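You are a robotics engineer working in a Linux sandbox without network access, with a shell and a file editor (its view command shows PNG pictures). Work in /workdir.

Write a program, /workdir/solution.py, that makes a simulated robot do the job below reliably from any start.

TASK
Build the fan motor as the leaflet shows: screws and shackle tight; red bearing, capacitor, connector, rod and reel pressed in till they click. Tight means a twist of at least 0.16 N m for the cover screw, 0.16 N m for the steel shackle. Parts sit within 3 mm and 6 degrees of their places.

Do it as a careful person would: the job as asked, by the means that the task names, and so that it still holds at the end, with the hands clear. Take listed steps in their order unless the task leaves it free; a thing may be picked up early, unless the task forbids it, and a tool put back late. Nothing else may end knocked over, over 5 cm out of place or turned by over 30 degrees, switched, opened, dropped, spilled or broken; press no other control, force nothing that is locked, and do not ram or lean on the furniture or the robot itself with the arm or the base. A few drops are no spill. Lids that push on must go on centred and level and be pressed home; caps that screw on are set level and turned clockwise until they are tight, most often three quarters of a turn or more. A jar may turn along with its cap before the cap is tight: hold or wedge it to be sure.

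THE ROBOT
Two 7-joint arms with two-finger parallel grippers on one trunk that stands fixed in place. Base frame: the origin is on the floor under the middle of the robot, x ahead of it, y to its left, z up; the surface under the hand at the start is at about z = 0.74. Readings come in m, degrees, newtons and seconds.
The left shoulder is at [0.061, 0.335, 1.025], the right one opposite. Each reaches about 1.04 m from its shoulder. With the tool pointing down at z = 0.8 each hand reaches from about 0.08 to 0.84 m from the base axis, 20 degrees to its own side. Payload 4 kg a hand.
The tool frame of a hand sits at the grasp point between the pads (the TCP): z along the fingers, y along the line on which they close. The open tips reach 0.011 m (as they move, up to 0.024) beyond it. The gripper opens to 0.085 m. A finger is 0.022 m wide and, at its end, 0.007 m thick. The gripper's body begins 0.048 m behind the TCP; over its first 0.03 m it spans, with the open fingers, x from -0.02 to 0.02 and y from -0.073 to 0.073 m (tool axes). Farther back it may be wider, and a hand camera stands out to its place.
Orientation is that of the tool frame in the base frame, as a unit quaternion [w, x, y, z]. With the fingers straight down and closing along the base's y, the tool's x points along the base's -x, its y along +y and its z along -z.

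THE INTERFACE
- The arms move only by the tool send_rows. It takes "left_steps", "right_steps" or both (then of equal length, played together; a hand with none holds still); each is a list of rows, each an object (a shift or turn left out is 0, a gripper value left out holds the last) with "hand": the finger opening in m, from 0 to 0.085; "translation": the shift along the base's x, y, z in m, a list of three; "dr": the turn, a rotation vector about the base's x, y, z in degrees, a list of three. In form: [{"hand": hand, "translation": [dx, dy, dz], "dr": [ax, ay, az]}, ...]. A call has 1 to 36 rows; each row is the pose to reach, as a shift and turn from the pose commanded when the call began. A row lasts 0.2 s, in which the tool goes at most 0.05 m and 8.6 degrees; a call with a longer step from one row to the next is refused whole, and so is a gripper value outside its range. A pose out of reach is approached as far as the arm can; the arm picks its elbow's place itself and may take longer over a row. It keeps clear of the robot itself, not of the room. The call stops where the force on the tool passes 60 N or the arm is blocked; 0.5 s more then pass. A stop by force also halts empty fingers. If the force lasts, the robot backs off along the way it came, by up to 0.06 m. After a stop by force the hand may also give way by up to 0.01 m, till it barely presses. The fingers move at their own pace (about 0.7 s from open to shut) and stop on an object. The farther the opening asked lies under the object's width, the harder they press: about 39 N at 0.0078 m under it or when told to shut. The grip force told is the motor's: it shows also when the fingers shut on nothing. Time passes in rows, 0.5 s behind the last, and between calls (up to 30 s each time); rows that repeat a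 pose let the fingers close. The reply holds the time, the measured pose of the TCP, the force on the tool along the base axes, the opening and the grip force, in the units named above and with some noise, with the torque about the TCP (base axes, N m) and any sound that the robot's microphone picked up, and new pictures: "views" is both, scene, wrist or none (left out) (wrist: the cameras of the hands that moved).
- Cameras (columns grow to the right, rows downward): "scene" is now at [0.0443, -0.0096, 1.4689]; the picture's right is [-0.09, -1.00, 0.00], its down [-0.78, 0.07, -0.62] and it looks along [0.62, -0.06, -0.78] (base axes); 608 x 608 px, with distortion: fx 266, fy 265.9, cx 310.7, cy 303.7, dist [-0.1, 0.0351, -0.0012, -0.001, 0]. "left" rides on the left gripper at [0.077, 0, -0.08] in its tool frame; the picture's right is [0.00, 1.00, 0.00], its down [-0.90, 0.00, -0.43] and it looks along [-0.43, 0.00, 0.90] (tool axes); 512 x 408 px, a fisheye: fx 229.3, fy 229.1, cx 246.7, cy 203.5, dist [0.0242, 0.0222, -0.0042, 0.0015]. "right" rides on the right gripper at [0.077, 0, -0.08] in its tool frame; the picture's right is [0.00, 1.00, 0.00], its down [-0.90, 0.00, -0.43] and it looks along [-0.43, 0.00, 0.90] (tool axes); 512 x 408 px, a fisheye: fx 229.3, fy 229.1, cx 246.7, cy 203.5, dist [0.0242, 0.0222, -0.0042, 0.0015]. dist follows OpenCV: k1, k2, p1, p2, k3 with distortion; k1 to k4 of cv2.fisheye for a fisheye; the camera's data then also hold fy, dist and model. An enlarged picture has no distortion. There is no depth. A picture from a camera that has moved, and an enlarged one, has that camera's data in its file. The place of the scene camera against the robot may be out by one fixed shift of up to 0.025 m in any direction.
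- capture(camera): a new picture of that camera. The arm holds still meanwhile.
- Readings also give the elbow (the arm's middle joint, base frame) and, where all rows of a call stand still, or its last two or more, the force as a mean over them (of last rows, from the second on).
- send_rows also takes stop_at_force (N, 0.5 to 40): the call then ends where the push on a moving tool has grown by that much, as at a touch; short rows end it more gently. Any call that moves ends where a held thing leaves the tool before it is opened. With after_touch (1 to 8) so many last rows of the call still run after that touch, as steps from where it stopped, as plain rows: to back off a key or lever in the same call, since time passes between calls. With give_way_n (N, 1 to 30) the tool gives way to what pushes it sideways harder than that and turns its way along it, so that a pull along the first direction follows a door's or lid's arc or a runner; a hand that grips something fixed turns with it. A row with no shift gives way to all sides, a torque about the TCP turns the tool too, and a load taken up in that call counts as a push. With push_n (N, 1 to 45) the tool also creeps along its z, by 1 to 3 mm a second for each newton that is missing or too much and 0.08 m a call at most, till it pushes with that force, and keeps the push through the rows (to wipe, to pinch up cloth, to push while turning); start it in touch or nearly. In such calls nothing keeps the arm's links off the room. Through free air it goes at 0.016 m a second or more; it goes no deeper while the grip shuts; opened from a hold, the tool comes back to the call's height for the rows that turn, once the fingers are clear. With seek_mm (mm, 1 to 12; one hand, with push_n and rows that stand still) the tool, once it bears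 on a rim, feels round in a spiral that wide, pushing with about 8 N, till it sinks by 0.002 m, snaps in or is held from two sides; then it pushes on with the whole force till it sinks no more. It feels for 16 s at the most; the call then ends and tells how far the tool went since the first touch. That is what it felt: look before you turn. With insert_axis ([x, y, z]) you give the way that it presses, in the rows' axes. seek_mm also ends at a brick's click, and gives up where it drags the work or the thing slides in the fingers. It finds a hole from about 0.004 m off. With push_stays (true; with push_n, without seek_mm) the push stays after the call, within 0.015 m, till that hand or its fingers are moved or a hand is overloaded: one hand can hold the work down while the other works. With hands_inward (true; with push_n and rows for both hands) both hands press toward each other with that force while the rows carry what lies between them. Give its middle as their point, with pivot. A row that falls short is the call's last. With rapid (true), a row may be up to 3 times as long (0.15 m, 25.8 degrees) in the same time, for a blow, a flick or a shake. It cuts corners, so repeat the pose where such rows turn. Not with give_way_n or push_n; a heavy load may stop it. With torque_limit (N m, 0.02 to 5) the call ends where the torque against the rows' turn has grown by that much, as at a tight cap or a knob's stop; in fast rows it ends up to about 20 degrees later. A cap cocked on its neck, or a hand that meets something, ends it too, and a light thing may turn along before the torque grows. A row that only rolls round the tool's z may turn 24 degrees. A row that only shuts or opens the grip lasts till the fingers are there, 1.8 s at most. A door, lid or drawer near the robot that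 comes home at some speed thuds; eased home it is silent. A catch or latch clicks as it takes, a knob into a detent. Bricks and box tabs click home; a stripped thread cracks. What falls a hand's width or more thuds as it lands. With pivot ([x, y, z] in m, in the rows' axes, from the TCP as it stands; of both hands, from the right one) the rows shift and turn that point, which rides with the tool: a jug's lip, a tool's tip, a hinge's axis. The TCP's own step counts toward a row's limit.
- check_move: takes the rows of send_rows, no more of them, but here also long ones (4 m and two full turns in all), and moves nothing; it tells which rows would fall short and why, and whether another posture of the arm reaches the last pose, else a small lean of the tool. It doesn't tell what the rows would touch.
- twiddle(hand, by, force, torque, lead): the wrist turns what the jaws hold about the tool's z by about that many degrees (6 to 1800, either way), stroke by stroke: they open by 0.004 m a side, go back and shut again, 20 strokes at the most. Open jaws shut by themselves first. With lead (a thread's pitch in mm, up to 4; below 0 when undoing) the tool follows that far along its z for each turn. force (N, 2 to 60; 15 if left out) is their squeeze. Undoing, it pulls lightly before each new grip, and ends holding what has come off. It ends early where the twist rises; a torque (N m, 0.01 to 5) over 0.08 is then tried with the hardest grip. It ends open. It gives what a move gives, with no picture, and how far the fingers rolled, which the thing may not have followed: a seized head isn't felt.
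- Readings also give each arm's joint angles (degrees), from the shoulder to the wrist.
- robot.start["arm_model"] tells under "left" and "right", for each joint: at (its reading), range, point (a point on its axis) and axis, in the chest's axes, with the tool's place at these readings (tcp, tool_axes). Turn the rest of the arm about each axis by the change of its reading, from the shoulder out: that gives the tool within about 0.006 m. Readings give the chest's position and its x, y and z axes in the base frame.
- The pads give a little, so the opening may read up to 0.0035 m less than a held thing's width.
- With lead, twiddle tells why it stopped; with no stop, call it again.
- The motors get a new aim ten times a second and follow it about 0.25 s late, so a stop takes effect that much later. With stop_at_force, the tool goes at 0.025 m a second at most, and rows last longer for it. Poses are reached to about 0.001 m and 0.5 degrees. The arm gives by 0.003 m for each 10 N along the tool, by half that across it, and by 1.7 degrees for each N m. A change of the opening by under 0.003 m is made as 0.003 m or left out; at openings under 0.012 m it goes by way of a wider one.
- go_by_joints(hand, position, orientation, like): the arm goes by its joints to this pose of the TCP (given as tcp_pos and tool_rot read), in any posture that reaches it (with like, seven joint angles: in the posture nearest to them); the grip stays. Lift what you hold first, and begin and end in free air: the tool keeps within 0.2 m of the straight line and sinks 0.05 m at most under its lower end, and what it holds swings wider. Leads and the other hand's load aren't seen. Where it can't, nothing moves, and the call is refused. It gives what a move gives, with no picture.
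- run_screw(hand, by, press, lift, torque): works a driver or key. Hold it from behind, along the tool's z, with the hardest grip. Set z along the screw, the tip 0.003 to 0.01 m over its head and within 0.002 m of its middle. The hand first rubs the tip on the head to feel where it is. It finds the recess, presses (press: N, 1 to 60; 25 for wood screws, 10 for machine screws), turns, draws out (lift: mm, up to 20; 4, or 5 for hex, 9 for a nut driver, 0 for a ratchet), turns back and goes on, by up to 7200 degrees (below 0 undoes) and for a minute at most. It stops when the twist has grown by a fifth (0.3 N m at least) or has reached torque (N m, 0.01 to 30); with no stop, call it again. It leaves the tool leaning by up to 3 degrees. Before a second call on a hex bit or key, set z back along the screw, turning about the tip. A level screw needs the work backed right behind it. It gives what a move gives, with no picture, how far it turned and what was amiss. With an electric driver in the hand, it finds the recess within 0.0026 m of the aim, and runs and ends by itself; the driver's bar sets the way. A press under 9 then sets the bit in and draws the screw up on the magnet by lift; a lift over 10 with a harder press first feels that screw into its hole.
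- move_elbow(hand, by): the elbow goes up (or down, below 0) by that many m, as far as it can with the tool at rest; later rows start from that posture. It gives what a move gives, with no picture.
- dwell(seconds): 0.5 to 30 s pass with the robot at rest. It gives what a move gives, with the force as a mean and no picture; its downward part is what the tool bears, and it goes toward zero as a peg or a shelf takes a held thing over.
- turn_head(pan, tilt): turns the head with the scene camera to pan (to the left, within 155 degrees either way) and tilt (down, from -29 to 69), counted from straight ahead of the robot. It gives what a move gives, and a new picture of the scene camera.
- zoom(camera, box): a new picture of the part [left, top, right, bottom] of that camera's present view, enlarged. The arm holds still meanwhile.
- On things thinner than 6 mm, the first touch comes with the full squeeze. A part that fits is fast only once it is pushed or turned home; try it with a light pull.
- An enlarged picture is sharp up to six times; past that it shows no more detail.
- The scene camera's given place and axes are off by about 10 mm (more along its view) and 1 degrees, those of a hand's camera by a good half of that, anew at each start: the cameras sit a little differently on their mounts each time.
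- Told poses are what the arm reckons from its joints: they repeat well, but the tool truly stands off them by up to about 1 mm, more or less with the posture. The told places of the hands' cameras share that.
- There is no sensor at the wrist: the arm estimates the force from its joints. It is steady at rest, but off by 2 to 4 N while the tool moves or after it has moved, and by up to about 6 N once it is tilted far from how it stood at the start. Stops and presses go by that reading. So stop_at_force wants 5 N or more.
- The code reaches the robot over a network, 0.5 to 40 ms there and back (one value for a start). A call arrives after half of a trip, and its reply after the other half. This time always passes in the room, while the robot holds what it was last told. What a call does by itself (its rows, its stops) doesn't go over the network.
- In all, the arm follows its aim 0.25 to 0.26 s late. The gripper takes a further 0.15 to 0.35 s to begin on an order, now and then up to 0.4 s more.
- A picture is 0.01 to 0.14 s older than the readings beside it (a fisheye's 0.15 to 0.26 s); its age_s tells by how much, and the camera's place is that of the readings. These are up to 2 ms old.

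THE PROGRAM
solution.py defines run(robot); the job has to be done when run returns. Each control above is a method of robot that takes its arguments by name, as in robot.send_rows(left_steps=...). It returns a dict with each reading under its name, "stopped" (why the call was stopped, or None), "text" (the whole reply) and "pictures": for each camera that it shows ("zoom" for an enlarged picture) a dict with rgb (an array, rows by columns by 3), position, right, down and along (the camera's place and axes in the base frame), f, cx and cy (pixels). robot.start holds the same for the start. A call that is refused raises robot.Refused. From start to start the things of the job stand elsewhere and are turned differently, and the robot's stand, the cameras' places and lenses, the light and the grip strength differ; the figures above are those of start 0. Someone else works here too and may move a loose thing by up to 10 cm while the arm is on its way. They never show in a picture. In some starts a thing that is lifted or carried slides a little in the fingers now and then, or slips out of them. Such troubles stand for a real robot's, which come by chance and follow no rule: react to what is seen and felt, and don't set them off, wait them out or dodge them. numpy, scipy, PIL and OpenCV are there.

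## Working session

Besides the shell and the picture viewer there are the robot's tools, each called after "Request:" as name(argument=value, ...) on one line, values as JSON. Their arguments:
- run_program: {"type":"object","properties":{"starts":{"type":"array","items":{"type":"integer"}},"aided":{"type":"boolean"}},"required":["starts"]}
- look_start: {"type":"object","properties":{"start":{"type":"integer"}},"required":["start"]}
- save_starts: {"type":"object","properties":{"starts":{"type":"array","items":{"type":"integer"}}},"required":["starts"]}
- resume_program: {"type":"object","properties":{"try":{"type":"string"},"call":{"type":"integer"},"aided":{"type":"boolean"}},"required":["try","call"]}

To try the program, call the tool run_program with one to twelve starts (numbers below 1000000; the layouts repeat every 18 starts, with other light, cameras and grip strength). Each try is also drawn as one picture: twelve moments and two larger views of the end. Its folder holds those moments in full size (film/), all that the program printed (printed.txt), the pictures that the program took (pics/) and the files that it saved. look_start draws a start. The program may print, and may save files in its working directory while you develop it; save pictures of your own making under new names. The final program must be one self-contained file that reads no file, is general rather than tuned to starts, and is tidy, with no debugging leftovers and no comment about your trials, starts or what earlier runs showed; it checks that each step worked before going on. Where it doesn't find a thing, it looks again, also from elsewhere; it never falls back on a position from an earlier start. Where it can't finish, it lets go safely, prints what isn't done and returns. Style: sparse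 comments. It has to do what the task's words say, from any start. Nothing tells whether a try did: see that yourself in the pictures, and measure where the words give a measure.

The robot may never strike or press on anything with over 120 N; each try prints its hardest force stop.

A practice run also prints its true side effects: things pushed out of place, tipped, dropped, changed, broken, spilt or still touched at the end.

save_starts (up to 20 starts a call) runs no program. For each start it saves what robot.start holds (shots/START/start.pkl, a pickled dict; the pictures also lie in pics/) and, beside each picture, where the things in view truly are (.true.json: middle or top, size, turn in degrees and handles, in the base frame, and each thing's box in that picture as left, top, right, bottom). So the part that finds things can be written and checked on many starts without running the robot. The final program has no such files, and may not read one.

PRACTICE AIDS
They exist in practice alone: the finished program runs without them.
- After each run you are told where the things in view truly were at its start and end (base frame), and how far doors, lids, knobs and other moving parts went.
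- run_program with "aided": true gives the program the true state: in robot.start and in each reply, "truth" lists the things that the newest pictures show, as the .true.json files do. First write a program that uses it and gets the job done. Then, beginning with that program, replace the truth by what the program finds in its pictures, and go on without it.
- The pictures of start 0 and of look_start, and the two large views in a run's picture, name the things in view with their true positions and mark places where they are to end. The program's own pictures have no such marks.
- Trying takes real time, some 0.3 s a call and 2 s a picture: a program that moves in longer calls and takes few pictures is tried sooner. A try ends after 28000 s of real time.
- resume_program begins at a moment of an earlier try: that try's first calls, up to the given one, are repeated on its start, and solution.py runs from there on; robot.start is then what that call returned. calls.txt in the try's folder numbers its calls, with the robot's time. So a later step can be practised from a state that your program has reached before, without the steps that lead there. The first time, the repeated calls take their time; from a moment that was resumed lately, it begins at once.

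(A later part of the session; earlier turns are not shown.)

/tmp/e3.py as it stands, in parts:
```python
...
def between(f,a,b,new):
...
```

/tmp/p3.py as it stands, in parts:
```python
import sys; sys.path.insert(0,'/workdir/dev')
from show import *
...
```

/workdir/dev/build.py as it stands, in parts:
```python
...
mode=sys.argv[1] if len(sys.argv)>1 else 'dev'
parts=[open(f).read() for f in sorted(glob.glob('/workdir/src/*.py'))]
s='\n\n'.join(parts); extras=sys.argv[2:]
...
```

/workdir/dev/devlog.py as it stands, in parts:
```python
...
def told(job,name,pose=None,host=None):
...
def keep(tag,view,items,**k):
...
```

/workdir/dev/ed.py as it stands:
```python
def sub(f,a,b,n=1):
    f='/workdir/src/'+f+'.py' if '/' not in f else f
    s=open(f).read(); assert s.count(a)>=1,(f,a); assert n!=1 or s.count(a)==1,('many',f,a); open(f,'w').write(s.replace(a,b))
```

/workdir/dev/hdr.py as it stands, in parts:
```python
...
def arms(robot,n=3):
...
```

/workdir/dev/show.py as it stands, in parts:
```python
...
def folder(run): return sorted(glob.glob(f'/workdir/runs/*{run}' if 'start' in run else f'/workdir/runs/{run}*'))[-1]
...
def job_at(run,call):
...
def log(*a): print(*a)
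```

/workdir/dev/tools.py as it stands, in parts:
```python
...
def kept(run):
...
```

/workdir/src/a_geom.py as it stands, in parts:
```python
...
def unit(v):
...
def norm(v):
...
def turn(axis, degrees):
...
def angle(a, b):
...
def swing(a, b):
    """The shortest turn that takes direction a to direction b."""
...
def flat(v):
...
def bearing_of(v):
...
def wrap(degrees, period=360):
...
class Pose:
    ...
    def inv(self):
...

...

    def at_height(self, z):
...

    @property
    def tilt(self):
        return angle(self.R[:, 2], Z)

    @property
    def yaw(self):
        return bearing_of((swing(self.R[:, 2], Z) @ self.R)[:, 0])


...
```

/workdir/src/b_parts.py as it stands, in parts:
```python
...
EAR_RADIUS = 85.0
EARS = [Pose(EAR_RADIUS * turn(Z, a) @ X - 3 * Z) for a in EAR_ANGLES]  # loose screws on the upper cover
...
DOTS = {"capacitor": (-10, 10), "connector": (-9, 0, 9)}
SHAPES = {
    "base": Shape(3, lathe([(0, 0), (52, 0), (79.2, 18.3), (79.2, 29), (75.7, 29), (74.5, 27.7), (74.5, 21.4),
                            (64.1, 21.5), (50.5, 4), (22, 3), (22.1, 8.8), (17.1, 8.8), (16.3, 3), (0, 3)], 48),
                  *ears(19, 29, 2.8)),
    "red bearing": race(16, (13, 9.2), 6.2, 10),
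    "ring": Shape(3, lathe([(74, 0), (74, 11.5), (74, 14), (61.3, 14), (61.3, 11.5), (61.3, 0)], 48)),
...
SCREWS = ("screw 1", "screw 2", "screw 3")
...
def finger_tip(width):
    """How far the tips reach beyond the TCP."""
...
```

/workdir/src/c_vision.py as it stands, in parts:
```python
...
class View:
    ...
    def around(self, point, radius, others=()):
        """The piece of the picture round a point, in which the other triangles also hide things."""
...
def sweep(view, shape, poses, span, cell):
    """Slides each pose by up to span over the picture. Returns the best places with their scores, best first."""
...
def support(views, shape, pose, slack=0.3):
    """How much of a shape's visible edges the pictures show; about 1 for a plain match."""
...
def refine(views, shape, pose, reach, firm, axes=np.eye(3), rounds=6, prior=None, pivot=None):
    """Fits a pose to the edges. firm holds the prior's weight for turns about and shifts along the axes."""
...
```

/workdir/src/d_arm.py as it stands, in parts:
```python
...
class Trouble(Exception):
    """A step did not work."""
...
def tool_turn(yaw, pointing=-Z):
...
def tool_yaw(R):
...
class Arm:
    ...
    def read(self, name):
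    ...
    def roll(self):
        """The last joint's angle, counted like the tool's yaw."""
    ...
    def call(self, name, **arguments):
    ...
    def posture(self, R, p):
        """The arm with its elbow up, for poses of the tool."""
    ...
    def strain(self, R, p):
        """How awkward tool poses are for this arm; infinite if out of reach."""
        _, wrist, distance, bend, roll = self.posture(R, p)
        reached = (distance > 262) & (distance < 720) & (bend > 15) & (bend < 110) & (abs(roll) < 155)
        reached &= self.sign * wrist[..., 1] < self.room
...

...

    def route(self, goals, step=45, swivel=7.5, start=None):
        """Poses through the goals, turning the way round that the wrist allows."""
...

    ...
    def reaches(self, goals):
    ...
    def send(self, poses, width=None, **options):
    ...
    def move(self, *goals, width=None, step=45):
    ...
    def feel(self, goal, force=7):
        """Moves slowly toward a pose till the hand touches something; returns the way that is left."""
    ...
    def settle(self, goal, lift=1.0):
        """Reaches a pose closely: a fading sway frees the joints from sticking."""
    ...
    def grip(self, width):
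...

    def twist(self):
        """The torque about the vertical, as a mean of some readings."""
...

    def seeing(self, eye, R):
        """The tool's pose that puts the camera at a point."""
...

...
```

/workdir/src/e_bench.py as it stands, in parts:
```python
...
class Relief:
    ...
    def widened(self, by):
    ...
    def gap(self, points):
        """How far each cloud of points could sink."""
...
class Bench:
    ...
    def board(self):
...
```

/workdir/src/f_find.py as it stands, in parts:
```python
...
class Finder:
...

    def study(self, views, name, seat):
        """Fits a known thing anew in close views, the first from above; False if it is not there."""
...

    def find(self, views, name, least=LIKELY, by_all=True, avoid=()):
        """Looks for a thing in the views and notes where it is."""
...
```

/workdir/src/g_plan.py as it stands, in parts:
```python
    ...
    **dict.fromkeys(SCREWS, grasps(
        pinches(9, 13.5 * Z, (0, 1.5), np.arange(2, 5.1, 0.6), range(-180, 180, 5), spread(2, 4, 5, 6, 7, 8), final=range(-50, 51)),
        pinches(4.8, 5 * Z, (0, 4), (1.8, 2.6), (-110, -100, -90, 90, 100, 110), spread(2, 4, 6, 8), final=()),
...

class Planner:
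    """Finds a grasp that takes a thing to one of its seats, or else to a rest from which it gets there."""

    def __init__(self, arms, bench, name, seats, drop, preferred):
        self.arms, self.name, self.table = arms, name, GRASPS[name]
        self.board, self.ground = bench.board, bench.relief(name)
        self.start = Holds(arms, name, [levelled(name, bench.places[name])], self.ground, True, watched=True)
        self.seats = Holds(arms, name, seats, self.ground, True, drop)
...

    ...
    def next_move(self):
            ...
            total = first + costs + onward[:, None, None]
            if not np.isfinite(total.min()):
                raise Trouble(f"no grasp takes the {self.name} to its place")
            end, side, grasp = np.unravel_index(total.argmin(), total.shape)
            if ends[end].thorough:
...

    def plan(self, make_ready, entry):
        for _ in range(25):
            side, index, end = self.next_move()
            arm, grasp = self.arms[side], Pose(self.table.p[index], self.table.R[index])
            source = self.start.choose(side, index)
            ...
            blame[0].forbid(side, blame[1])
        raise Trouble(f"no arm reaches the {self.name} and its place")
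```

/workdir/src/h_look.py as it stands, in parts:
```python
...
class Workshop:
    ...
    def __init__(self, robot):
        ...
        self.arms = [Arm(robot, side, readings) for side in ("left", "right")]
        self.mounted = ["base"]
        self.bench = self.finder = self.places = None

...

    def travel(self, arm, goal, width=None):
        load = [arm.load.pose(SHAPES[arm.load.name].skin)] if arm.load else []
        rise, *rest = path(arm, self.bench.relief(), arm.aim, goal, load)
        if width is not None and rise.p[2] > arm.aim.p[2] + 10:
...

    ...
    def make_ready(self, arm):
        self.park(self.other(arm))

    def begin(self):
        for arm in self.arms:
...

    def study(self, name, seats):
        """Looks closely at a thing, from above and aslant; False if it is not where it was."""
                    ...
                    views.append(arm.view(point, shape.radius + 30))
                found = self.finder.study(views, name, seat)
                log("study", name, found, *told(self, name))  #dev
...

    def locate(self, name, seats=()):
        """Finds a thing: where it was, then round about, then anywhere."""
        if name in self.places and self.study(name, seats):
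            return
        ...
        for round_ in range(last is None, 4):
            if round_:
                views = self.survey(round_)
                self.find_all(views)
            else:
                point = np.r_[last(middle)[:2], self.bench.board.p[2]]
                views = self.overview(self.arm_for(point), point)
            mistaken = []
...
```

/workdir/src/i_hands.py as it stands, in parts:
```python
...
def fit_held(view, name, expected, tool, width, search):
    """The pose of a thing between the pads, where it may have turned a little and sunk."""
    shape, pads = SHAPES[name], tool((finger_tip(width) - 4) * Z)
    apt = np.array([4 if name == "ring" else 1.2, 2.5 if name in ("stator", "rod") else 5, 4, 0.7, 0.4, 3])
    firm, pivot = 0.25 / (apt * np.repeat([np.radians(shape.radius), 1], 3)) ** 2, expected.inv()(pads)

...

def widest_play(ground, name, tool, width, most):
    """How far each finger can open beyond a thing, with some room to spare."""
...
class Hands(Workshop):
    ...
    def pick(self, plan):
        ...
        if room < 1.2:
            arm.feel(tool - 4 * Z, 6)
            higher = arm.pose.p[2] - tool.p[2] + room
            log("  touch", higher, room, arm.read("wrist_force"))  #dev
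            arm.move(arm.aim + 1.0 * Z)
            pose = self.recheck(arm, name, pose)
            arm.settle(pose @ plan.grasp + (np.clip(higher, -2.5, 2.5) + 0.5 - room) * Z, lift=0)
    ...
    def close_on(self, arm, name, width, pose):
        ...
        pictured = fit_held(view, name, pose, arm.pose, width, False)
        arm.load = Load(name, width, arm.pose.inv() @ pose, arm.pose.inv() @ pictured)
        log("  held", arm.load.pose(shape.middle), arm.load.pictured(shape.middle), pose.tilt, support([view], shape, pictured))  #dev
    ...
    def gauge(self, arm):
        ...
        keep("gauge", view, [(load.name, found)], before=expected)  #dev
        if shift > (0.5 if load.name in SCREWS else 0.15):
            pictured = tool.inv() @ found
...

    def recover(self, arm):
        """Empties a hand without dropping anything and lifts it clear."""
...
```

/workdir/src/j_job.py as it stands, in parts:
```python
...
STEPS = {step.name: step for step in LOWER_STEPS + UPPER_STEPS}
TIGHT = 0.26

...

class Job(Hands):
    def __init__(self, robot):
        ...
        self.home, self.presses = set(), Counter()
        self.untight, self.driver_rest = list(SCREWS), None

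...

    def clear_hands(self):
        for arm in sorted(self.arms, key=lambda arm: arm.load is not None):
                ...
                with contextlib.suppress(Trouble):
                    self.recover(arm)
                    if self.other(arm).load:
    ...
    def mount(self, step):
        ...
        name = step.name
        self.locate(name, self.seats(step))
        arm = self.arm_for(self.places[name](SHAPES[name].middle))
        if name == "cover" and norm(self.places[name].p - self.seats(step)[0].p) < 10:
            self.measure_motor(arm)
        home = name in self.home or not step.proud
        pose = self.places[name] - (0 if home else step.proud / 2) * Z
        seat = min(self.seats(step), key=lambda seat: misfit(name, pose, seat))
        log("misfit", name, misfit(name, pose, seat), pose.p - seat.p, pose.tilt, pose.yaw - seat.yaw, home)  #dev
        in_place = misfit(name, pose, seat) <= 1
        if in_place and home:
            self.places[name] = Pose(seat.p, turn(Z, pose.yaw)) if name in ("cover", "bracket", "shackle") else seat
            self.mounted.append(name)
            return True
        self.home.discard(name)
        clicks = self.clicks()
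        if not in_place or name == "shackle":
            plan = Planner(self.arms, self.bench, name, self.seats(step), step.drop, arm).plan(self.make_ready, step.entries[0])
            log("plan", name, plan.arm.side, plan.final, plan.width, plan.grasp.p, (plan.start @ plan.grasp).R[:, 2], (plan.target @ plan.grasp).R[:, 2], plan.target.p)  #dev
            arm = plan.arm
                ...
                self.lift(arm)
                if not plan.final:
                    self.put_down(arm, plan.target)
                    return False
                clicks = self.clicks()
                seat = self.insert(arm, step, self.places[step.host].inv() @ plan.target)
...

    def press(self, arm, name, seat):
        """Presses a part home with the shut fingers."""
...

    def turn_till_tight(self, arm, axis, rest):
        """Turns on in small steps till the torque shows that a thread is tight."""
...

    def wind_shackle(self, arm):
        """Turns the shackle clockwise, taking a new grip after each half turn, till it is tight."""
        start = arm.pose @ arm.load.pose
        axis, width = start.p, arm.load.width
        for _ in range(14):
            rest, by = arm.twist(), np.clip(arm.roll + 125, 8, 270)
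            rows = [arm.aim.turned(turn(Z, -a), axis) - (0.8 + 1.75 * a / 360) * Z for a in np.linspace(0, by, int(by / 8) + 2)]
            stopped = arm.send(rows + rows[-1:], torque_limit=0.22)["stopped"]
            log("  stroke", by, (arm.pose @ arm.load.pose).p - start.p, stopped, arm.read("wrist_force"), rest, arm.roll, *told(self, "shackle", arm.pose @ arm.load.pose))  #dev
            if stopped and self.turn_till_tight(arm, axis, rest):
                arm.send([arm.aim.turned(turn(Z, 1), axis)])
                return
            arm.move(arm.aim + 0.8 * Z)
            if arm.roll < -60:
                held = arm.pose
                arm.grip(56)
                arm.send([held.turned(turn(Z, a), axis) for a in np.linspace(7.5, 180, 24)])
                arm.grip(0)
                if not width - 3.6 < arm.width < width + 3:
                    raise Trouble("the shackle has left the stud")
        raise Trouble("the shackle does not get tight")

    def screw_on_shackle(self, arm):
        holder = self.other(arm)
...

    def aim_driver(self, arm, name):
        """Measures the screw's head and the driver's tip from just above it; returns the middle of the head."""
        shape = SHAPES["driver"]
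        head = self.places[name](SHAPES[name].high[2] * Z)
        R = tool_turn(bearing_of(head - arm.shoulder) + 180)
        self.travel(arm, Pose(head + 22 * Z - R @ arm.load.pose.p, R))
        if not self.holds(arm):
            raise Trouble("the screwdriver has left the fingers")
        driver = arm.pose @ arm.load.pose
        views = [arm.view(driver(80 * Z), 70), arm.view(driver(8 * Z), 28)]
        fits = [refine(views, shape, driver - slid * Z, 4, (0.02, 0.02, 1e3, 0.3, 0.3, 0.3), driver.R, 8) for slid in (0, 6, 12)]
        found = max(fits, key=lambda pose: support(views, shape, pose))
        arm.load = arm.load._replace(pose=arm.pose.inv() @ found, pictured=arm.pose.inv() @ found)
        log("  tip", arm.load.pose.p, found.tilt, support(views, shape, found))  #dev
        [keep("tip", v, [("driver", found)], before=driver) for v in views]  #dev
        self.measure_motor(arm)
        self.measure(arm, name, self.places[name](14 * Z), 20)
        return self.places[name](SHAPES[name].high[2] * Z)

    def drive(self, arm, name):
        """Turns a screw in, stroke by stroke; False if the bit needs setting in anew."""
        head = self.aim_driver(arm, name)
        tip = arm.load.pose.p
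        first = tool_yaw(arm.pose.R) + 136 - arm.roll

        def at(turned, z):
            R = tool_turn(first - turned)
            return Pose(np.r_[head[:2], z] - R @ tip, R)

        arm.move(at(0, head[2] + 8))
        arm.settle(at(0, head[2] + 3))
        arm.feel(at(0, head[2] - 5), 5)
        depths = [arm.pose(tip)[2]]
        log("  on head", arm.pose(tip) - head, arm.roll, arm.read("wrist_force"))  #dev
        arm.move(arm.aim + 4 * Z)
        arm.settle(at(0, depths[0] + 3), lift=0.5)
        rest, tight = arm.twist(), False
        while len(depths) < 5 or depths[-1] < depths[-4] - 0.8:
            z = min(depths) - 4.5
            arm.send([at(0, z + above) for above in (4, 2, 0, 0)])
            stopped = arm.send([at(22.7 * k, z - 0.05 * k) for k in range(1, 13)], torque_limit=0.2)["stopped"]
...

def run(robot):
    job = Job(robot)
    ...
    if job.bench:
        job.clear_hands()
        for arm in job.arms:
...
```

View /tmp/m.png

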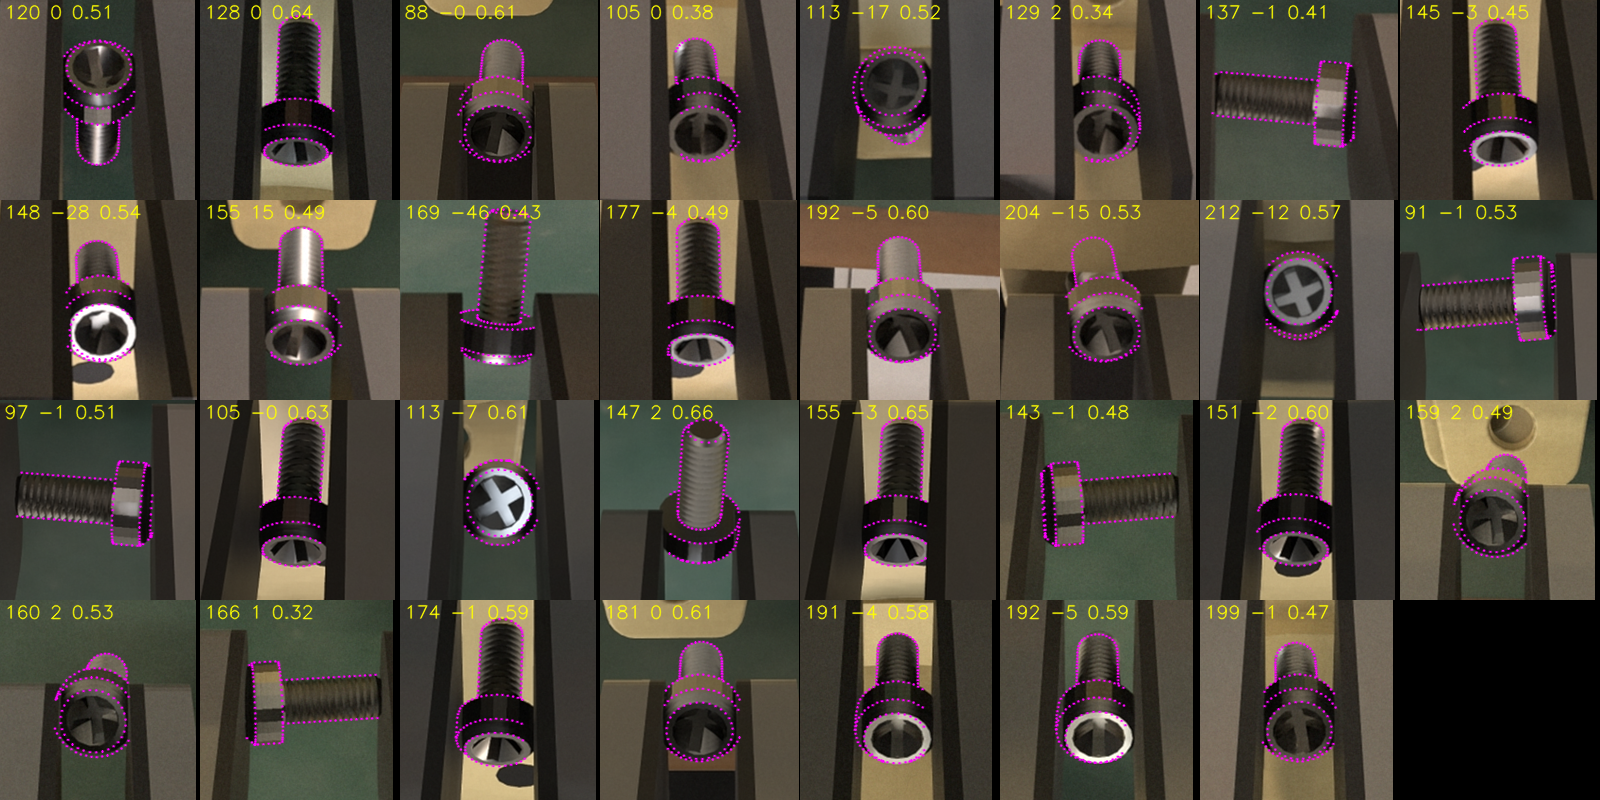

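```bash
cd /workdir; cp -r src /tmp/src_before; cat > /tmp/e1.py <<'E'
import sys; sys.path.insert(0,'/workdir/dev')
from ed import sub
import re
def cut(f,a,b,new):
    p='/workdir/src/'+f+'.py'; s=open(p).read(); i=s.index(a); j=s.index(b,i) if b else len(s); open(p,'w').write(s[:i]+new+s[j:])
# ---- arm
sub('d_arm','(bend > 15)','(bend > 24)')
sub('d_arm','''    def route(self, goals''','''    def unflip(self):
        """A way that passes close by the wrist's straight posture can leave it bent the other way."""
        if self.read("joint angles")[5] < 0:
            self.send(between(self.aim, self.aim.at_height(1080), 0, 12)[1:])
            rotation = Rotation.from_matrix(tool_turn(180 - 14 * self.sign))
            self.call("go_by_joints", hand=self.side, position=[0.4, 0.25 * self.sign, 1.1],
                      orientation=np.roll(rotation.as_quat(), 1).tolist(), like=[0, 0, 0, 100, 0, 80, 0])
            self.aim = self.pose
            log("unflipped", self.read("joint angles"))  #dev

    def route(self, goals''')
cut('d_arm','    def twist(self):','    def seeing(','')
sub('h_look','''    def travel(self, arm, goal, width=None):
''','''    def travel(self, arm, goal, width=None):
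        arm.unflip()
''')
sub('h_look','''        self.park(self.other(arm))
''','''        self.park(self.other(arm))
        arm.unflip()
''')
# ---- surveys
sub('h_look','''        self.mounted = ["base"]
''','''        self.mounted, self.searches = ["base"], Counter()
''')
sub('h_look','''            if round_:
                views = self.survey(round_)
''','''            if round_:
                self.searches[name] += 1
                if self.searches[name] > 6:
                    break
                views = self.survey(self.searches[name])
''')
# ---- host measured in the same views
sub('h_look','def study(self, name, seats):','def study(self, name, seats, host):')
sub('h_look','found = self.finder.study(views, name, seat)','found = self.finder.study(views, name, seat, host)')
sub('h_look','def locate(self, name, seats=()):','def locate(self, name, seats=(), host=None):')
sub('h_look','self.study(name, seats)','self.study(name, seats, host)',2)
cut('f_find','    def study(self, views, name, seat):','    def find(self','''    def host_error(self, views, host, place, radius):
        """How a mounted part shows in some views against its known pose; views differ with the arm's posture."""
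        if host not in ("base", "cover", "bracket"):
            return Pose()
        known, others = self.bench.places[host], self.bench.triangles(host)
        spin = 0.002 if radius > SHAPES[host].radius else 1e3
        pieces = [view.around(place, radius, others) for view in views]
        seen = refine(pieces, SHAPES[host], known, 3.5, (1e4, 1e4, spin, 0.05, 0.05, 0.05), rounds=8)
        log("  host seen", host, seen.p - known.p, seen.yaw - known.yaw, support(pieces, SHAPES[host], seen))  #dev
        return seen @ known.inv()

    def study(self, views, name, seat, host):
        """Fits a known thing anew in close views, the first from above; False if it is not there."""
        shape, places, before = SHAPES[name], self.bench.places, self.bench.places[name]
        place, span = before(shape.middle), 7 + 0.15 * shape.radius
        others = self.bench.triangles("board")
        nearby = [view.around(place, shape.radius + 35, others) for view in views]
        places["board"] = refine(nearby, SHAPES["board"], places["board"], 4, (1e5, 1e5, 1e3, 3, 3, 1e4))
        if seat:
            error = self.host_error(views, host, place, shape.radius + 30).inv()
            for view in views:
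                view.camera, view.hand, view.blockers = error @ view.camera, error(view.hand), error(view.blockers)
        pieces = [self.piece(view, name, place, span) for view in views]
        score, pose = self.fit(pieces, name, place, span, [before])
        seated = self.fit_seated(pieces, name, seat) if seat else (0, None)
        log("  likeness", score, seated[0])  #dev
        if max(score, seated[0]) < LIKELY:
            return False
        pose = seated[1] if seat and seated[0] > score - 0.05 else self.fit_resting(pieces, name, pose)
        places[name] = right_way_up(pieces, name, pose, before) if name in DOTS else pose
        return True

''')
# ---- held screws
sub('i_hands','''def widest_play(''','''def fit_held_screw(view, expected, tool):
    """The pose of a screw between the pads, where it turns easily; its height is kept."""
    shape, head, across = SHAPES["screw"], 13.5 * Z, tool.R[:, 1]
    skew = np.cross(across, expected.R[:, 2])
    if norm(skew) > 0.7:
        turns = [turn(across, a) @ turn(skew, b) for a in range(-36, 37, 3) for b in spread(4, 8, 12)]
    else:
        turns = [turn(tool.R[:, 0], a) @ turn(tool.R[:, 2], b) for a, b in itertools.product(spread(5, 10, 15), repeat=2)]

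    def merit(pose):
        change = np.r_[angle(pose.R[:, 2], expected.R[:, 2]), (pose(head) - expected(head)) @ tool.R]
        return support([view], shape, pose) - 0.02 * np.log1p((change / (6, 1, 0.6, 2)) ** 2).sum()

    swept = sweep(view, shape, [expected.turned(R, expected(head)) for R in turns], 3.5, 0.2)
    starts = [expected] + [pose for _, pose in swept[:12]]
    firm = (0.002, 0.002, 0.002, 0.01, 0.01, 0.5)
    return max((refine([view], shape, pose, 0.7, firm, rounds=5, pivot=head) for pose in starts), key=merit)


def widest_play(''')
sub('i_hands','''    """The pose of a thing between the pads, where it may have turned a little and sunk."""
''','''    """The pose of a thing between the pads, where it may have turned a little and sunk."""
    if name in SCREWS:
        return fit_held_screw(view, expected, tool)
''')
sub('i_hands','''        arm.load = Load(name, width, arm.pose.inv() @ pose,''','''        pose = pictured if name in SCREWS else pose
        arm.load = Load(name, width, arm.pose.inv() @ pose,''')
sub('i_hands','if shift > (0.5 if load.name in SCREWS else 0.15):','if shift > 0.15 or load.name in SCREWS:')
sub('i_hands','''            arm.feel(tool - 4 * Z, 6)
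            higher = arm.pose.p[2] - tool.p[2] + room
''','''            touched = arm.feel(tool - 4 * Z, 6) > 0.9
            higher = (arm.pose.p[2] - tool.p[2] + room) * touched
''')
sub('i_hands','''            arm.move(arm.aim + 1.0 * Z)
            pose = self.recheck''','''            arm.move(arm.aim.at_height(tool.p[2] + higher + 1.0 - room))
            pose = self.recheck''')
sub('g_plan','final=range(-50, 51)','final=range(-25, 16)')
# ---- misfit
cut('j_job','TIGHT = 0.26','class Job','''TIGHT = 0.3  # the growth of the torque at which a stroke ends, in newton metres


def misfit(name, pose, seat):
    """How far a part is from a seat, in shares of what may pass."""
    shift = pose(SHAPES[name].middle) - seat(SHAPES[name].middle)
    tilt = min(angle(pose.R[:, 2], way * seat.R[:, 2]) for way in ((1, -1) if name == "reel" else (1,)))
    count = len(SYMMETRIES[name])
    spin = abs(wrap(pose.yaw - seat.yaw, 360 / count)) if count < 24 and name != "shackle" else 0
    limits = {"cover": (2.8, 2, 4, 1.5, 0.9), "ring": (2.8, 2, 4, 1.8, 5), **dict.fromkeys(SCREWS, (3, 1.7, 8, 15, 5))}
    return max(np.divide((norm(flat(shift)), shift[2], -shift[2], tilt, spin), limits.get(name, (4, 2.5, 4, 5, 5))))


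''')
sub('j_job','''        self.locate(name, self.seats(step))
        arm = self.arm_for(self.places[name](SHAPES[name].middle))
        if name == "cover" and norm(self.places[name].p - self.seats(step)[0].p) < 10:
            self.measure_motor(arm)
''','''        self.locate(name, self.seats(step), step.host)
        arm = self.arm_for(self.places[name](SHAPES[name].middle))
''')
sub('j_job','in_place = misfit(name, pose, seat) <= 1','in_place = misfit(name, pose, seat) <= (1.5 if name in self.home else 1)')
sub('j_job','''            self.places[name] = Pose(seat.p, turn(Z, pose.yaw)) if name in ("cover", "bracket", "shackle") else seat
''','''            self.places[name] = Pose(seat.p, turn(Z, pose.yaw)) if name in ("cover", "bracket", "shackle") else seat
''')
sub('j_job','''                if not plan.final:
                    self.put_down(arm, plan.target)
                    return False
''','''                if not plan.final:
                    self.put_down(arm, plan.target) if plan.target else self.lay_aside(arm)
                    return False
''')
sub('j_job','''            self.measure_motor(arm)
            if step.host != "base" or not large:
                middle = (self.places[step.host] @ on_host)(shape.middle)
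                if step.name in SCREWS:
                    self.measure(arm, "cover", middle - 3 * Z, 14)
                else:
                    self.measure(arm, step.host, np.r_[middle[:2], self.bench.relief().widened(6).at(middle)], 32)
            self.gauge(arm)
            seat = self.places[step.host] @ on_host
            if self.lower(arm, step, seat @ arm.load.pose.inv(), over):
                return seat
''','''            self.measure_motor(arm)
            if step.host != "cover" and (step.host != "base" or not large):
                middle = (self.places[step.host] @ on_host)(shape.middle)
                self.measure(arm, step.host, np.r_[middle[:2], self.bench.relief().widened(6).at(middle)], 32)
            self.gauge(arm)
            if (self.lower_screw(arm, on_host) if step.name in SCREWS
                    else self.lower(arm, step, self.places[step.host] @ on_host @ arm.load.pose.inv(), over)):
                return self.places[step.host] @ on_host
''')
sub('j_job','''    def press(self, arm, name, seat):''','''    def sound_ear(self, arm, on_cover, along):
        """Touches an ear beside its hole with the screw's foot, which tells how far that is from the camera."""
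        seat, load = self.places["cover"] @ on_cover + 6 * along, arm.load
        arm.move(seat @ load.pose.inv() + 22 * Z, seat @ load.pose.inv() + 12 * Z, step=15)
        arm.feel(seat @ load.pose.inv() + 2 * Z)
        high, ray = arm.pose(load.pose.p)[2] - seat.p[2] - 7, load.pose.p - arm.camera.p
        log("  sounded", high, arm.read("wrist_force"), *told(self, load.name, arm.pose @ load.pose))  #dev
        arm.move(arm.aim + 5 * Z)
        held = load.pose - ray * np.clip(high, -3.5, 3.5) * (abs(high) < 4.3) / min(arm.pose.R[2] @ ray, -0.4 * norm(ray))
        arm.load = load._replace(pose=held, pictured=held)

    def lower_screw(self, arm, on_cover):
        name, ground, cover = arm.load.name, self.bench.relief(), self.places["cover"]
        out = unit(flat(cover(on_cover.p) - cover.p))
        along, skewed = np.cross(Z, out), EAR_RADIUS * np.radians(wrap(self.places["base"].yaw - cover.yaw, 120))

        def hand_down(seat):
            tool = cover @ seat @ arm.load.pose.inv()
            return -clearance(ground, tool.R, tool.p, arm.load.width, 2)[0] if arm.strain(tool.R, tool.p) < 9 else np.inf

        spun = [(on_cover @ Pose(R=turn(Z, a)), abs(a) / 45) for a in spread(*range(10, 91, 10))]
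        on_cover = min(spun, key=lambda option: max(hand_down(option[0]), 0.7) + option[1])[0]
        enough = max(hand_down(on_cover), 1.4) + 0.5
        if enough > 5:
            raise Trouble("the fingers are in the way of the screw")
        self.sound_ear(arm, on_cover, along)
        arm.settle(cover @ on_cover @ arm.load.pose.inv() + 15 * Z)
        self.gauge(arm)
        self.measure(arm, "cover", cover(on_cover.p) + 7 * Z, 14)
        tool = self.places["cover"] @ on_cover @ arm.load.pose.inv()
        arm.settle(tool + 9.5 * Z, lift=0.5)
        hops = [a * along + b * out for a in spread(0.9, 1.8) for b in spread(0.8)]
        for hop in hops[:1] + sorted(hops[1:], key=lambda hop: norm(hop - skewed * along))[:9]:
            if hop.any():
                arm.move(arm.aim.at_height(tool.p[2] + 4.7), tool + hop + 4.7 * Z, tool + hop + 4.3 * Z)
            for force in (7, 11):
                arm.feel(arm.aim.at_height(tool.p[2] - 1.5), force)
                height = arm.pose.p[2] - tool.p[2]
                log("  hop", hop @ along, hop @ out, skewed, arm.pose.p - tool.p, enough, arm.read("wrist_force"))  #dev
                if height < enough:
                    self.home |= {name} if height < 1.9 else set()
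                    return True
            if height > 5.5:
                break
        return False

    def press(self, arm, name, seat):''')
cut('j_job','    def turn_till_tight(','    def screw_on_shackle','''    def wind_shackle(self, arm):
        """Turns the shackle clockwise, with a new grip after each stroke, till the torque ends two in a row."""
        start = arm.pose @ arm.load.pose
        axis, width, stops = start.p, arm.load.width, 0
        for _ in range(16):
            by = np.clip(arm.roll + 125, 8, 270)
            rows = [arm.aim.turned(turn(Z, -a), axis) - (0.8 + 1.75 * a / 360) * Z for a in np.linspace(0, by, int(by / 8) + 2)]
            stopped = arm.send(rows + rows[-1:], torque_limit=0.9 * TIGHT)["stopped"]
            log("  stroke", by, (arm.pose @ arm.load.pose).p - start.p, stopped and stopped[:40], arm.read("wrist_force"), arm.read("torque")[2], arm.roll, *told(self, "shackle", arm.pose @ arm.load.pose))  #dev
            stops = stops + 1 if "torque" in (stopped or "") else 0
            if stops == 2:
                return
            held = arm.pose + flat(axis - arm.pose(arm.load.pose.p))
            arm.send([held], 56)
            if arm.roll < -55:
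                arm.send([held.turned(turn(Z, a), axis) for a in np.linspace(7.5, 180, 24)])
            arm.grip(0)
            if not width - 3.6 < arm.width < width + 3:
                raise Trouble("the shackle has left the stud")
        raise Trouble("the shackle does not get tight")

''')
cut('j_job','    def aim_driver(','def run(robot)','''    def aim_driver(self, arm, name):
        """Finds the driver's tip, by a touch on the cover and by sight, and returns the middle of the screw's head."""
        shape, cover = SHAPES["driver"], self.places["cover"]
        head = self.places[name](SHAPES[name].high[2] * Z)
        R = tool_turn(bearing_of(head - arm.shoulder) + 180)
        plain = cover.p + 46 * turn(Z, 15) @ unit(flat(head - cover.p)) + 24.2 * Z
        self.travel(arm, Pose(plain + 16 * Z - R @ arm.load.pose.p, R))
        if not self.holds(arm) or arm.feel(arm.aim - 32 * Z) < 1:
            raise Trouble("the screwdriver is not where it was in the fingers")
        held = arm.load.pose @ Pose((plain[2] - arm.pose(arm.load.pose.p)[2]) * Z)
        log("  sounded", held.p - arm.load.pose.p, arm.read("wrist_force"))  #dev
        arm.move(arm.aim + 9 * Z, Pose(head + 22 * Z - R @ held.p, R))
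        driver = arm.pose @ held
        views = [arm.view(driver(80 * Z), 70), arm.view(driver(8 * Z), 34)]
        starts = [driver.turned(turn(arm.pose.R[:, 1], a), arm.pose.p) for a in spread(1.6, 3.2, 5)]
        fits = [refine(views, shape, start, 4, (0.02, 0.02, 1e3, 0.3, 0.3, 1e3), driver.R, 8) for start in starts]
        found = max(fits, key=lambda pose: support(views, shape, pose))
        arm.load = arm.load._replace(pose=arm.pose.inv() @ found, pictured=arm.pose.inv() @ found)
        log("  tip", arm.load.pose.p, found.tilt, support(views, shape, found))  #dev
        [keep("tip", v, [("driver", found)], before=driver) for v in views]  #dev
        self.measure_motor(arm)
        self.measure(arm, name, self.places[name](14 * Z), 20)
        return self.places[name](SHAPES[name].high[2] * Z)

    def drive(self, arm, name):
        """Turns a screw in till the torque ends two strokes in a row; False if the bit needs setting in anew."""
        head = self.aim_driver(arm, name)
        tip, upright = arm.load.pose.p, swing(arm.load.pose.R[:, 2], -Z)
        first = tool_yaw(arm.pose.R) + 136 - arm.roll
        level = self.places["cover"].p[2] + EARS[0].p[2] + SHAPES[name].high[2]

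        def at(turned, z):
            R = tool_turn(first - turned) @ upright
            return Pose(np.r_[head[:2], z] - R @ tip, R)

        arm.move(at(0, level + 8))
        arm.settle(at(0, head[2] + 3))
        arm.feel(at(0, level - 9), 6)
        depths, start, stops = [arm.pose(tip)[2]], 0, 0
        log("  on head", arm.pose(tip) - head, depths[0] - level, arm.roll, arm.read("wrist_force"))  #dev
        arm.move(arm.aim + 4 * Z)
        arm.settle(at(0, depths[0] + 3), lift=0.5)
        while stops < 2 and (len(depths) < 5 or stops or depths[-1] < depths[-4] - 0.6):
            z = min(depths) - (5.5 if depths[1:] else 7)
            arm.send([at(start, z + above) for above in (5, 2.5, 0, 0)])
            stroke = np.linspace(start, 272.4, int((272.4 - start) / 8.4) + 2)[1:]
            stopped = arm.send([at(a, z - 0.002 * (a - start)) for a in stroke], torque_limit=TIGHT)["stopped"]
            turned = wrap(first - tool_yaw(arm.pose.R @ upright.T) - 135) + 135
            log("  stroke", arm.pose(tip) - head, arm.pose(tip)[2] - level, turned, arm.read("wrist_force"), arm.read("torque")[2], arm.roll, stopped and stopped[:60], *told(self, name, self.places[name])[-1:])  #dev
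            if arm.pose(tip)[2] < max(z + 1, level - 12) or not self.holds(arm):
                break
            depths.append(arm.pose(tip)[2])
            stops = stops + 1 if "torque" in (stopped or "") else 0
            start, above = (turned + 8) % 90 - 10, depths[-1] + 6
            back = np.linspace(turned - 1, start, int((turned - start) / 8.4) + 2)
            arm.send([at(turned - 1, above - 3)] + [at(a, above) for a in back])
        arm.move(arm.aim + 25 * Z, step=15)
        sunk = np.clip(level - min(depths) - 2.5, 0, SCREW_TRAVEL)
        self.places[name] = self.places[name].at_height(level - SHAPES[name].high[2] - sunk)
        log("  driven", stops, min(depths) - level)  #dev
        return stops == 2 and sunk > SCREW_TRAVEL - 1.7

    def take_driver(self):
        """Picks the screwdriver up from the side, in a way that can lay it back."""
        self.locate("driver")
        rest = self.driver_plan.target if self.driver_plan else levelled("driver", self.places["driver"])
        plan = Planner(self.arms, self.bench, "driver", [rest], 0, self.arms[1]).plan(self.make_ready, 0)
        self.pick(plan)
        self.lift(plan.arm)
        if not plan.final:
            self.put_down(plan.arm, plan.target) if plan.target else self.lay_aside(plan.arm)
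            raise Trouble("the screwdriver needs another grip")
        self.driver_plan = plan
        return plan.arm

    def holder(self):
        return next((arm for arm in self.arms if arm.load), None)

    def drive_screws(self):
        arm = self.holder() or self.take_driver()
        if not arm.holds_from_behind:
            arm = self.hand_over(arm, -arm.sign)
        for name in list(self.untight):
            if any(self.drive(arm, name) for _ in range(4)):
                self.untight.remove(name)
        return True

    def stow_driver(self):
        """Takes the screwdriver one move nearer to where it lay; True once it is seen there."""
        arm, rest = self.holder(), self.driver_plan.target
        if arm is None:
            self.locate("driver")
            pose, middle = self.places["driver"], SHAPES["driver"].middle
            if norm(pose(middle) - rest(middle)) < 25 and angle(pose.R[:, 2], rest.R[:, 2]) < 14:
                return True
            arm = self.take_driver()
        if arm.holds_from_behind:
            arm = self.hand_over(arm, arm.sign, self.driver_plan.grasp)
        self.put_down(arm, rest)
        return False

    def fit(self, steps):
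        for step in steps:
            if step.name not in self.mounted:
                self.attempt(f"fitting the {step.name}", lambda: self.mount(step), 14)

    def build(self):
        self.begin()
        for _ in range(3):
            self.fit(LOWER_STEPS)
            try:
                self.attempt("tightening the screws", self.drive_screws, 5)
            finally:
                if self.driver_plan:
                    self.attempt("laying the screwdriver back", self.stow_driver, 7)
            if not self.untight:
                return self.fit(UPPER_STEPS)
            self.mounted = [name for name in self.mounted if name not in self.untight]
            self.home -= set(self.untight)
        raise Trouble("the screws do not get tight")


''')
sub('j_job','self.untight, self.driver_rest = list(SCREWS), None','self.untight, self.driver_plan = list(SCREWS), None')
sub('d_arm','''    @property
    def camera(self):''','''    @property
    def holds_from_behind(self):
        return self.load is not None and self.load.name == "driver" and self.load.pose.R[2, 2] < -0.7

    @property
    def camera(self):''')
cut('i_hands','    def recover(self, arm):',None,'''    def lay_aside(self, arm):
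        """Puts the load down on a free place, turned as it is."""
        shape, ground, held = SHAPES[arm.load.name], self.bench.relief(), arm.pose @ arm.load.pose
        if arm.holds_from_behind:
            held = tool_turn(180 - 90 * arm.sign, (0, -0.9 * arm.sign, -0.4))
            held = Pose(R=held) @ arm.load.pose
        for place in free_places(ground, self.bench.board, min(shape.radius, 80), 4):
            target = held + flat(place - held(shape.middle))
            target -= ground.gap(target(shape.skin)) * Z
            tool = target @ arm.load.pose.inv()
            hand_down = -clearance(ground, tool.R, tool.p, arm.load.width, 3)[0]
            if hand_down < 8 and arm.reaches([tool]):
                return self.put_down(arm, target + max(hand_down - 2, 0) * Z)
        arm.feel(arm.aim - 170 * Z)
        self.release(arm)

    def recover(self, arm, keep_driver):
        """Empties a hand without dropping anything and lifts it clear."""
        arm.aim = arm.pose
        if arm.load and not self.holds(arm):
            shape, last = SHAPES[arm.load.name], arm.pose @ arm.load.pose
            self.places[arm.load.name] = self.bench.relief().rest(shape, last.R, last(shape.middle))
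            arm.load = None
        if arm.load:
            self.lift(arm)
            if not (keep_driver and arm.holds_from_behind):
                self.lay_aside(arm)
        elif not arm.parked:
            if arm.read("grasp_force") > 5 and arm.width > 2:
                arm.grip(arm.width + 10)
            arm.move(arm.aim - 60 * arm.aim.R[:, 2] if arm.aim.R[2, 2] > -0.45 else way_in(arm.aim, 30), step=20)
''')
sub('j_job','def clear_hands(self):','def clear_hands(self, keep_driver=True):')
sub('j_job','self.recover(arm)','self.recover(arm, keep_driver)')
sub('j_job','        job.clear_hands()','        job.clear_hands(keep_driver=False)')
# ---- rough pinches
sub('g_plan','''class Planner:''','''def rough_pinches(name, pose):
    """The tool's poses, widths and costs of all sorts of pinches on a thing as it lies."""
    middle = pose(SHAPES[name].middle)
    for yaw, lean in itertools.product(range(0, 360, 10), spread(20, 40)):
        R = tool_turn(yaw) @ turn(Y, lean)
        points = (pose(SHAPES[name].corners) - middle) @ R
        low, high = points[:, 1].min(), points[:, 1].max()
        near, far = points[points[:, 1] < low + 0.4].mean(0), points[points[:, 1] > high - 0.4].mean(0)
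        skew, width = angle(far - near, Y), round(high - low)
        for aside, depth in itertools.product(spread(4, 6, 8), (0.7, 1.5, 3, 6)):
            if skew < 35 and width < 70 and abs(aside) + abs(far[0] - near[0]) / 2 < 10.2:
                place = (near[0] + far[0]) / 2 + aside, (low + high) / 2, max(near[2], far[2]) + depth - finger_tip(width)
                yield Pose(middle + R @ place, R), width, (skew / 15) ** 2 + (aside / 7) ** 2 + (lean / 30) ** 2 + 2 / depth


class Planner:''')
sub('g_plan','''        self.board, self.ground = bench.board, bench.relief(name)
''','''        self.board, self.ground, self.pose = bench.board, bench.relief(name), bench.places[name]
''')
sub('g_plan','''            if not np.isfinite(total.min()):
                raise Trouble(f"no grasp takes the {self.name} to its place")
''','''            if not np.isfinite(total.min()):
                return None
''')
sub('g_plan','''    def plan(self, make_ready, entry):
        for _ in range(25):
            side, index, end = self.next_move()
''','''    def rough_plan(self, make_ready):
        """Any pinch that gets the thing out of an awkward place."""
        options = [(cost + arm.strain(tool.R, tool.p), arm, tool, width)
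                   for tool, width, cost in rough_pinches(self.name, self.pose)
                   if clearance(self.ground, tool.R, tool.p, width, 3)[0] > floor_margin(self.name) for arm in self.arms]
        for cost, arm, tool, width in sorted(options, key=lambda option: option[0])[:25]:
            make_ready(arm)
            with contextlib.suppress(Trouble):
                if np.isfinite(cost) and arm.reaches(path(arm, self.ground, arm.aim, way_in(tool, 45)) + [tool]):
                    return Plan(arm, self.name, self.pose.inv() @ tool, width, self.pose, None, False)
        raise Trouble(f"the fingers cannot get at the {self.name}")

    def plan(self, make_ready, entry):
        for side, index, end in itertools.islice(iter(self.next_move, None), 25):
''')
sub('g_plan','''        raise Trouble(f"no arm reaches the {self.name} and its place")''','''        return self.rough_plan(make_ready)''')
sub('j_job','(plan.target @ plan.grasp).R[:, 2], plan.target.p)','*([(plan.target @ plan.grasp).R[:, 2], plan.target.p] if plan.target else ["ROUGH"]))')
E
python3 /tmp/e1.py && python3 dev/build.py; cat /tmp/p3.py; for s in 3 4 14 8; do grep -E "TROUBLE.*no grasp" runs/032_start$s/log.txt | head -3; done
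```

```text
2314 lines
import sys; sys.path.insert(0,'/workdir/dev')
from show import *
for run,c,name in [('032_start3',947,'screw 2'),('032_start4',576,'screw 2'),('032_start14',409,'screw 2')]+[eval(a) for a in sys.argv[1:]]:
    c=min(int(f[-8:-4]) for f in glob.glob(folder(run)+'/s[0-9]*.pkl') if int(f[-8:-4])>=c)
    job=job_at(run,c); st=STEPS[name]; q=job.places[name]
    print(run,c,q.p-job.bench.board.p,q.R[:,2],'board',job.bench.board.p)
    P=Planner(job.arms,job.bench,name,job.seats(st),st.drop,job.arms[1])
    f=P.start.best(); l=P.seats.best(); W=GRASPS[name].width
    print(' start',[(w,np.isfinite(f[:,W==w]).sum(1)) for w in np.unique(W)],'seat',np.isfinite(l).sum(1))
    try: print(P.next_move()[:2])
    except Trouble as t: print(t)
    print(' rests',len(P.rests or []), 'free',[(p-job.bench.board.p).round() for p in free_places(P.ground,P.board,9,4)])
1403s c947 k194 TROUBLE fitting the screw 2 no grasp takes the screw 2 to its place
1413s c954 k196 TROUBLE fitting the screw 2 no grasp takes the screw 2 to its place
802s c576 k121 TROUBLE fitting the screw 2 no grasp takes the screw 2 to its place
811s c583 k123 TROUBLE fitting the screw 2 no grasp takes the screw 2 to its place
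819s c590 k125 TROUBLE fitting the screw 2 no grasp takes the screw 2 to its place
566s c409 k92 TROUBLE fitting the screw 2 no grasp takes the screw 2 to its place
573s c415 k94 TROUBLE fitting the screw 2 no grasp takes the screw 2 to its place
580s c421 k96 TROUBLE fitting the screw 2 no grasp takes the screw 2 to its place
364s c234 k48 TROUBLE fitting the spacer no grasp takes the spacer to its place
1317s c933 k223 TROUBLE fitting the screw 3 no grasp takes the screw 3 to its place
1325s c939 k225 TROUBLE fitting the screw 3 no grasp takes the screw 3 to its place
```

```bash
cd /workdir; sed -n 1,6p dev/tools.py | cut -c1-220; cat > /tmp/p4.py <<'E'
import sys; sys.path.insert(0,'/workdir/dev')
from show import *
Arm.reaches=lambda self,goals: True
for run,c,name in [('032_start3',947,'screw 2'),('032_start4',576,'screw 2'),('032_start14',409,'screw 2'),('032_start8',234,'spacer'),('032_start8',933,'screw 3')]:
    c=min(int(f[-8:-4]) for f in glob.glob(folder(run)+'/s[0-9]*.pkl') if int(f[-8:-4])>=c)
    job=job_at(run,c); st=STEPS[name]; q=job.places[name]
    print(run,c,q.p-job.bench.board.p,q.R[:,2],'board',job.bench.board.p)
    t=time.time(); P=Planner(job.arms,job.bench,name,job.seats(st),st.drop,job.arms[1])
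    try: p=P.plan(lambda a:0,7); tool=p.start@p.grasp; print('  ',p.arm.side,p.width,p.final,p.target and p.target.p,tool.p,tool.R[:,2],tool.R[:,1],time.time()-t)
    except Trouble as t: print(t)
E
OMP_NUM_THREADS=1 python3 /tmp/p4.py; ls /tmp/p*.py; grep -l "Planner" /tmp/*.py
```

```text
import glob,json,sys,os,pickle,time
from PIL import Image,ImageDraw
for _f in sorted(glob.glob('/workdir/src/*.py')): exec(compile(open(_f).read(),_f,'exec'))
sys.path.insert(0,'/workdir/dev')
from mont import mont
np.set_printoptions(precision=2,suppress=True,linewidth=200)
032_start3 948 [-118.52   -4.82   26.53] [-0.05  0.23  0.97] board [468.24 -90.23 752.37]
the fingers cannot get at the screw 2
032_start4 577 [-161.76 -157.63   -3.57] [-0.73  0.64 -0.25] board [419.64 -89.39 752.66]
the fingers cannot get at the screw 2
032_start14 410 [  22.64 -403.14    4.1 ] [-0.  0. -1.] board [519.67   9.28 752.87]
   right 9 False None [ 542.31 -393.86  765.79] [ 0. -0. -1.] [-1.  0.  0.] 1.832711935043335
032_start8 235 [-170.13  -45.4     2.82] [ 0.64 -0.01 -0.77] board [618.54 -39.76 752.29]
   right 23 False None [444.96 -85.2  769.62] [ 0.  0. -1.] [-0. -1.  0.] 0.7852387428283691
032_start8 934 [-121.87    1.33   25.11] [0. 0. 1.] board [618.16 -39.84 752.29]
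the fingers cannot get at the screw 3
/tmp/p1.py
/tmp/p2.py
/tmp/p3.py
/tmp/p4.py
/tmp/e1.py
/tmp/e3.py
/tmp/p1.py
/tmp/p2.py
/tmp/p3.py
/tmp/p4.py
```

```bash
cd /workdir; cat > /tmp/cut.py <<'E'
import sys; sys.path.insert(0,'/workdir/dev')
from ed import sub
def cut(f,a,b,new):
    p='/workdir/src/'+f+'.py'; s=open(p).read(); i=s.index(a); j=s.index(b,i) if b else len(s); open(p,'w').write(s[:i]+new+s[j:])
E
cat /tmp/cut.py >> dev/ed.py; sed -i '/^import sys; sys.path/d;/^from ed import/d' dev/ed.py; cat > /tmp/e2.py <<'E'
import sys; sys.path.insert(0,'/workdir/dev')
from ed import *
cut('g_plan','def rough_pinches(','class Planner','''def rough_pinches(name, pose):
    """The tool's poses, widths and costs of all sorts of pinches on a thing as it lies."""
    middle = pose(SHAPES[name].middle)
    for yaw, lean, aside in itertools.product(range(0, 360, 10), spread(20, 40), spread(3, 6, 8, 10, 12)):
        R = tool_turn(yaw) @ turn(Y, lean)
        points = (pose(SHAPES[name].skin) - middle) @ R
        covered = abs(points[:, 0] - aside) < 11
        points, share = points[covered], covered.mean()
        if share < 0.3:
            continue
        low, high = points[:, 1].min(), points[:, 1].max()
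        near, far = points[points[:, 1] < low + 0.4].mean(0), points[points[:, 1] > high - 0.4].mean(0)
        cost = (angle(far - near, Y) / 15) ** 2 + (aside / 7) ** 2 + (lean / 30) ** 2 + 3 * (1 - share)
        width = round(min(high - low, 70))
        for depth in (0.7, 1.5, 3, 6):
            place = aside, (low + high) / 2, max(near[2], far[2]) + depth - finger_tip(width)
            yield Pose(middle + R @ place, R), width, cost + 2 / depth


''')
E
python3 /tmp/e2.py; OMP_NUM_THREADS=1 python3 /tmp/p4.py; cat /tmp/p2.py | head -40
```

```text
032_start3 948 [-118.52   -4.82   26.53] [-0.05  0.23  0.97] board [468.24 -90.23 752.37]
   right 10 False None [347.86 -91.96 814.11] [-0.34  0.   -0.94] [-0. -1. -0.] 2.5414130687713623
032_start4 577 [-161.76 -157.63   -3.57] [-0.73  0.64 -0.25] board [419.64 -89.39 752.66]
   left 9 False None [ 241.1  -237.18  766.61] [-0.  0. -1.] [-0.17 -0.98  0.  ] 2.4042744636535645
032_start14 410 [  22.64 -403.14    4.1 ] [-0.  0. -1.] board [519.67   9.28 752.87]
   right 9 False None [ 542.31 -393.86  765.65] [ 0. -0. -1.] [-1.  0.  0.] 2.4631214141845703
032_start8 235 [-170.13  -45.4     2.82] [ 0.64 -0.01 -0.77] board [618.54 -39.76 752.29]
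   right 23 False None [444.96 -85.2  769.43] [ 0.  0. -1.] [-0. -1.  0.] 1.3345260620117188
032_start8 934 [-121.87    1.33   25.11] [0. 0. 1.] board [618.16 -39.84 752.29]
the fingers cannot get at the screw 3
import sys; sys.path.insert(0,'/workdir/dev')
from show import *
for run,call,name in (('031_start2',339,'screw 1'),('031_start7',437,'screw 3'),('031_start7',327,'screw 2'),('031_start3',404,'screw 2'),('031_start10',326,'screw 1')):
    job=job_at(run,call); step=STEPS[name]
    t=time.time(); P=Planner(job.arms,job.bench,name,job.seats(step),step.drop,job.arms[1])
    try:
        side,g,end=P.next_move(); T=P.table; i=P.start.choose(side,g); j=end.choose(side,g)
        print(run,side,end is P.seats,T.width[g],T.p[g],P.start.R[i][:,2],end.R[j][:,2],P.start.cost[side,i],end.cost[side,j],T.cost[g],time.time()-t)
    except Trouble as e: print(e)
```

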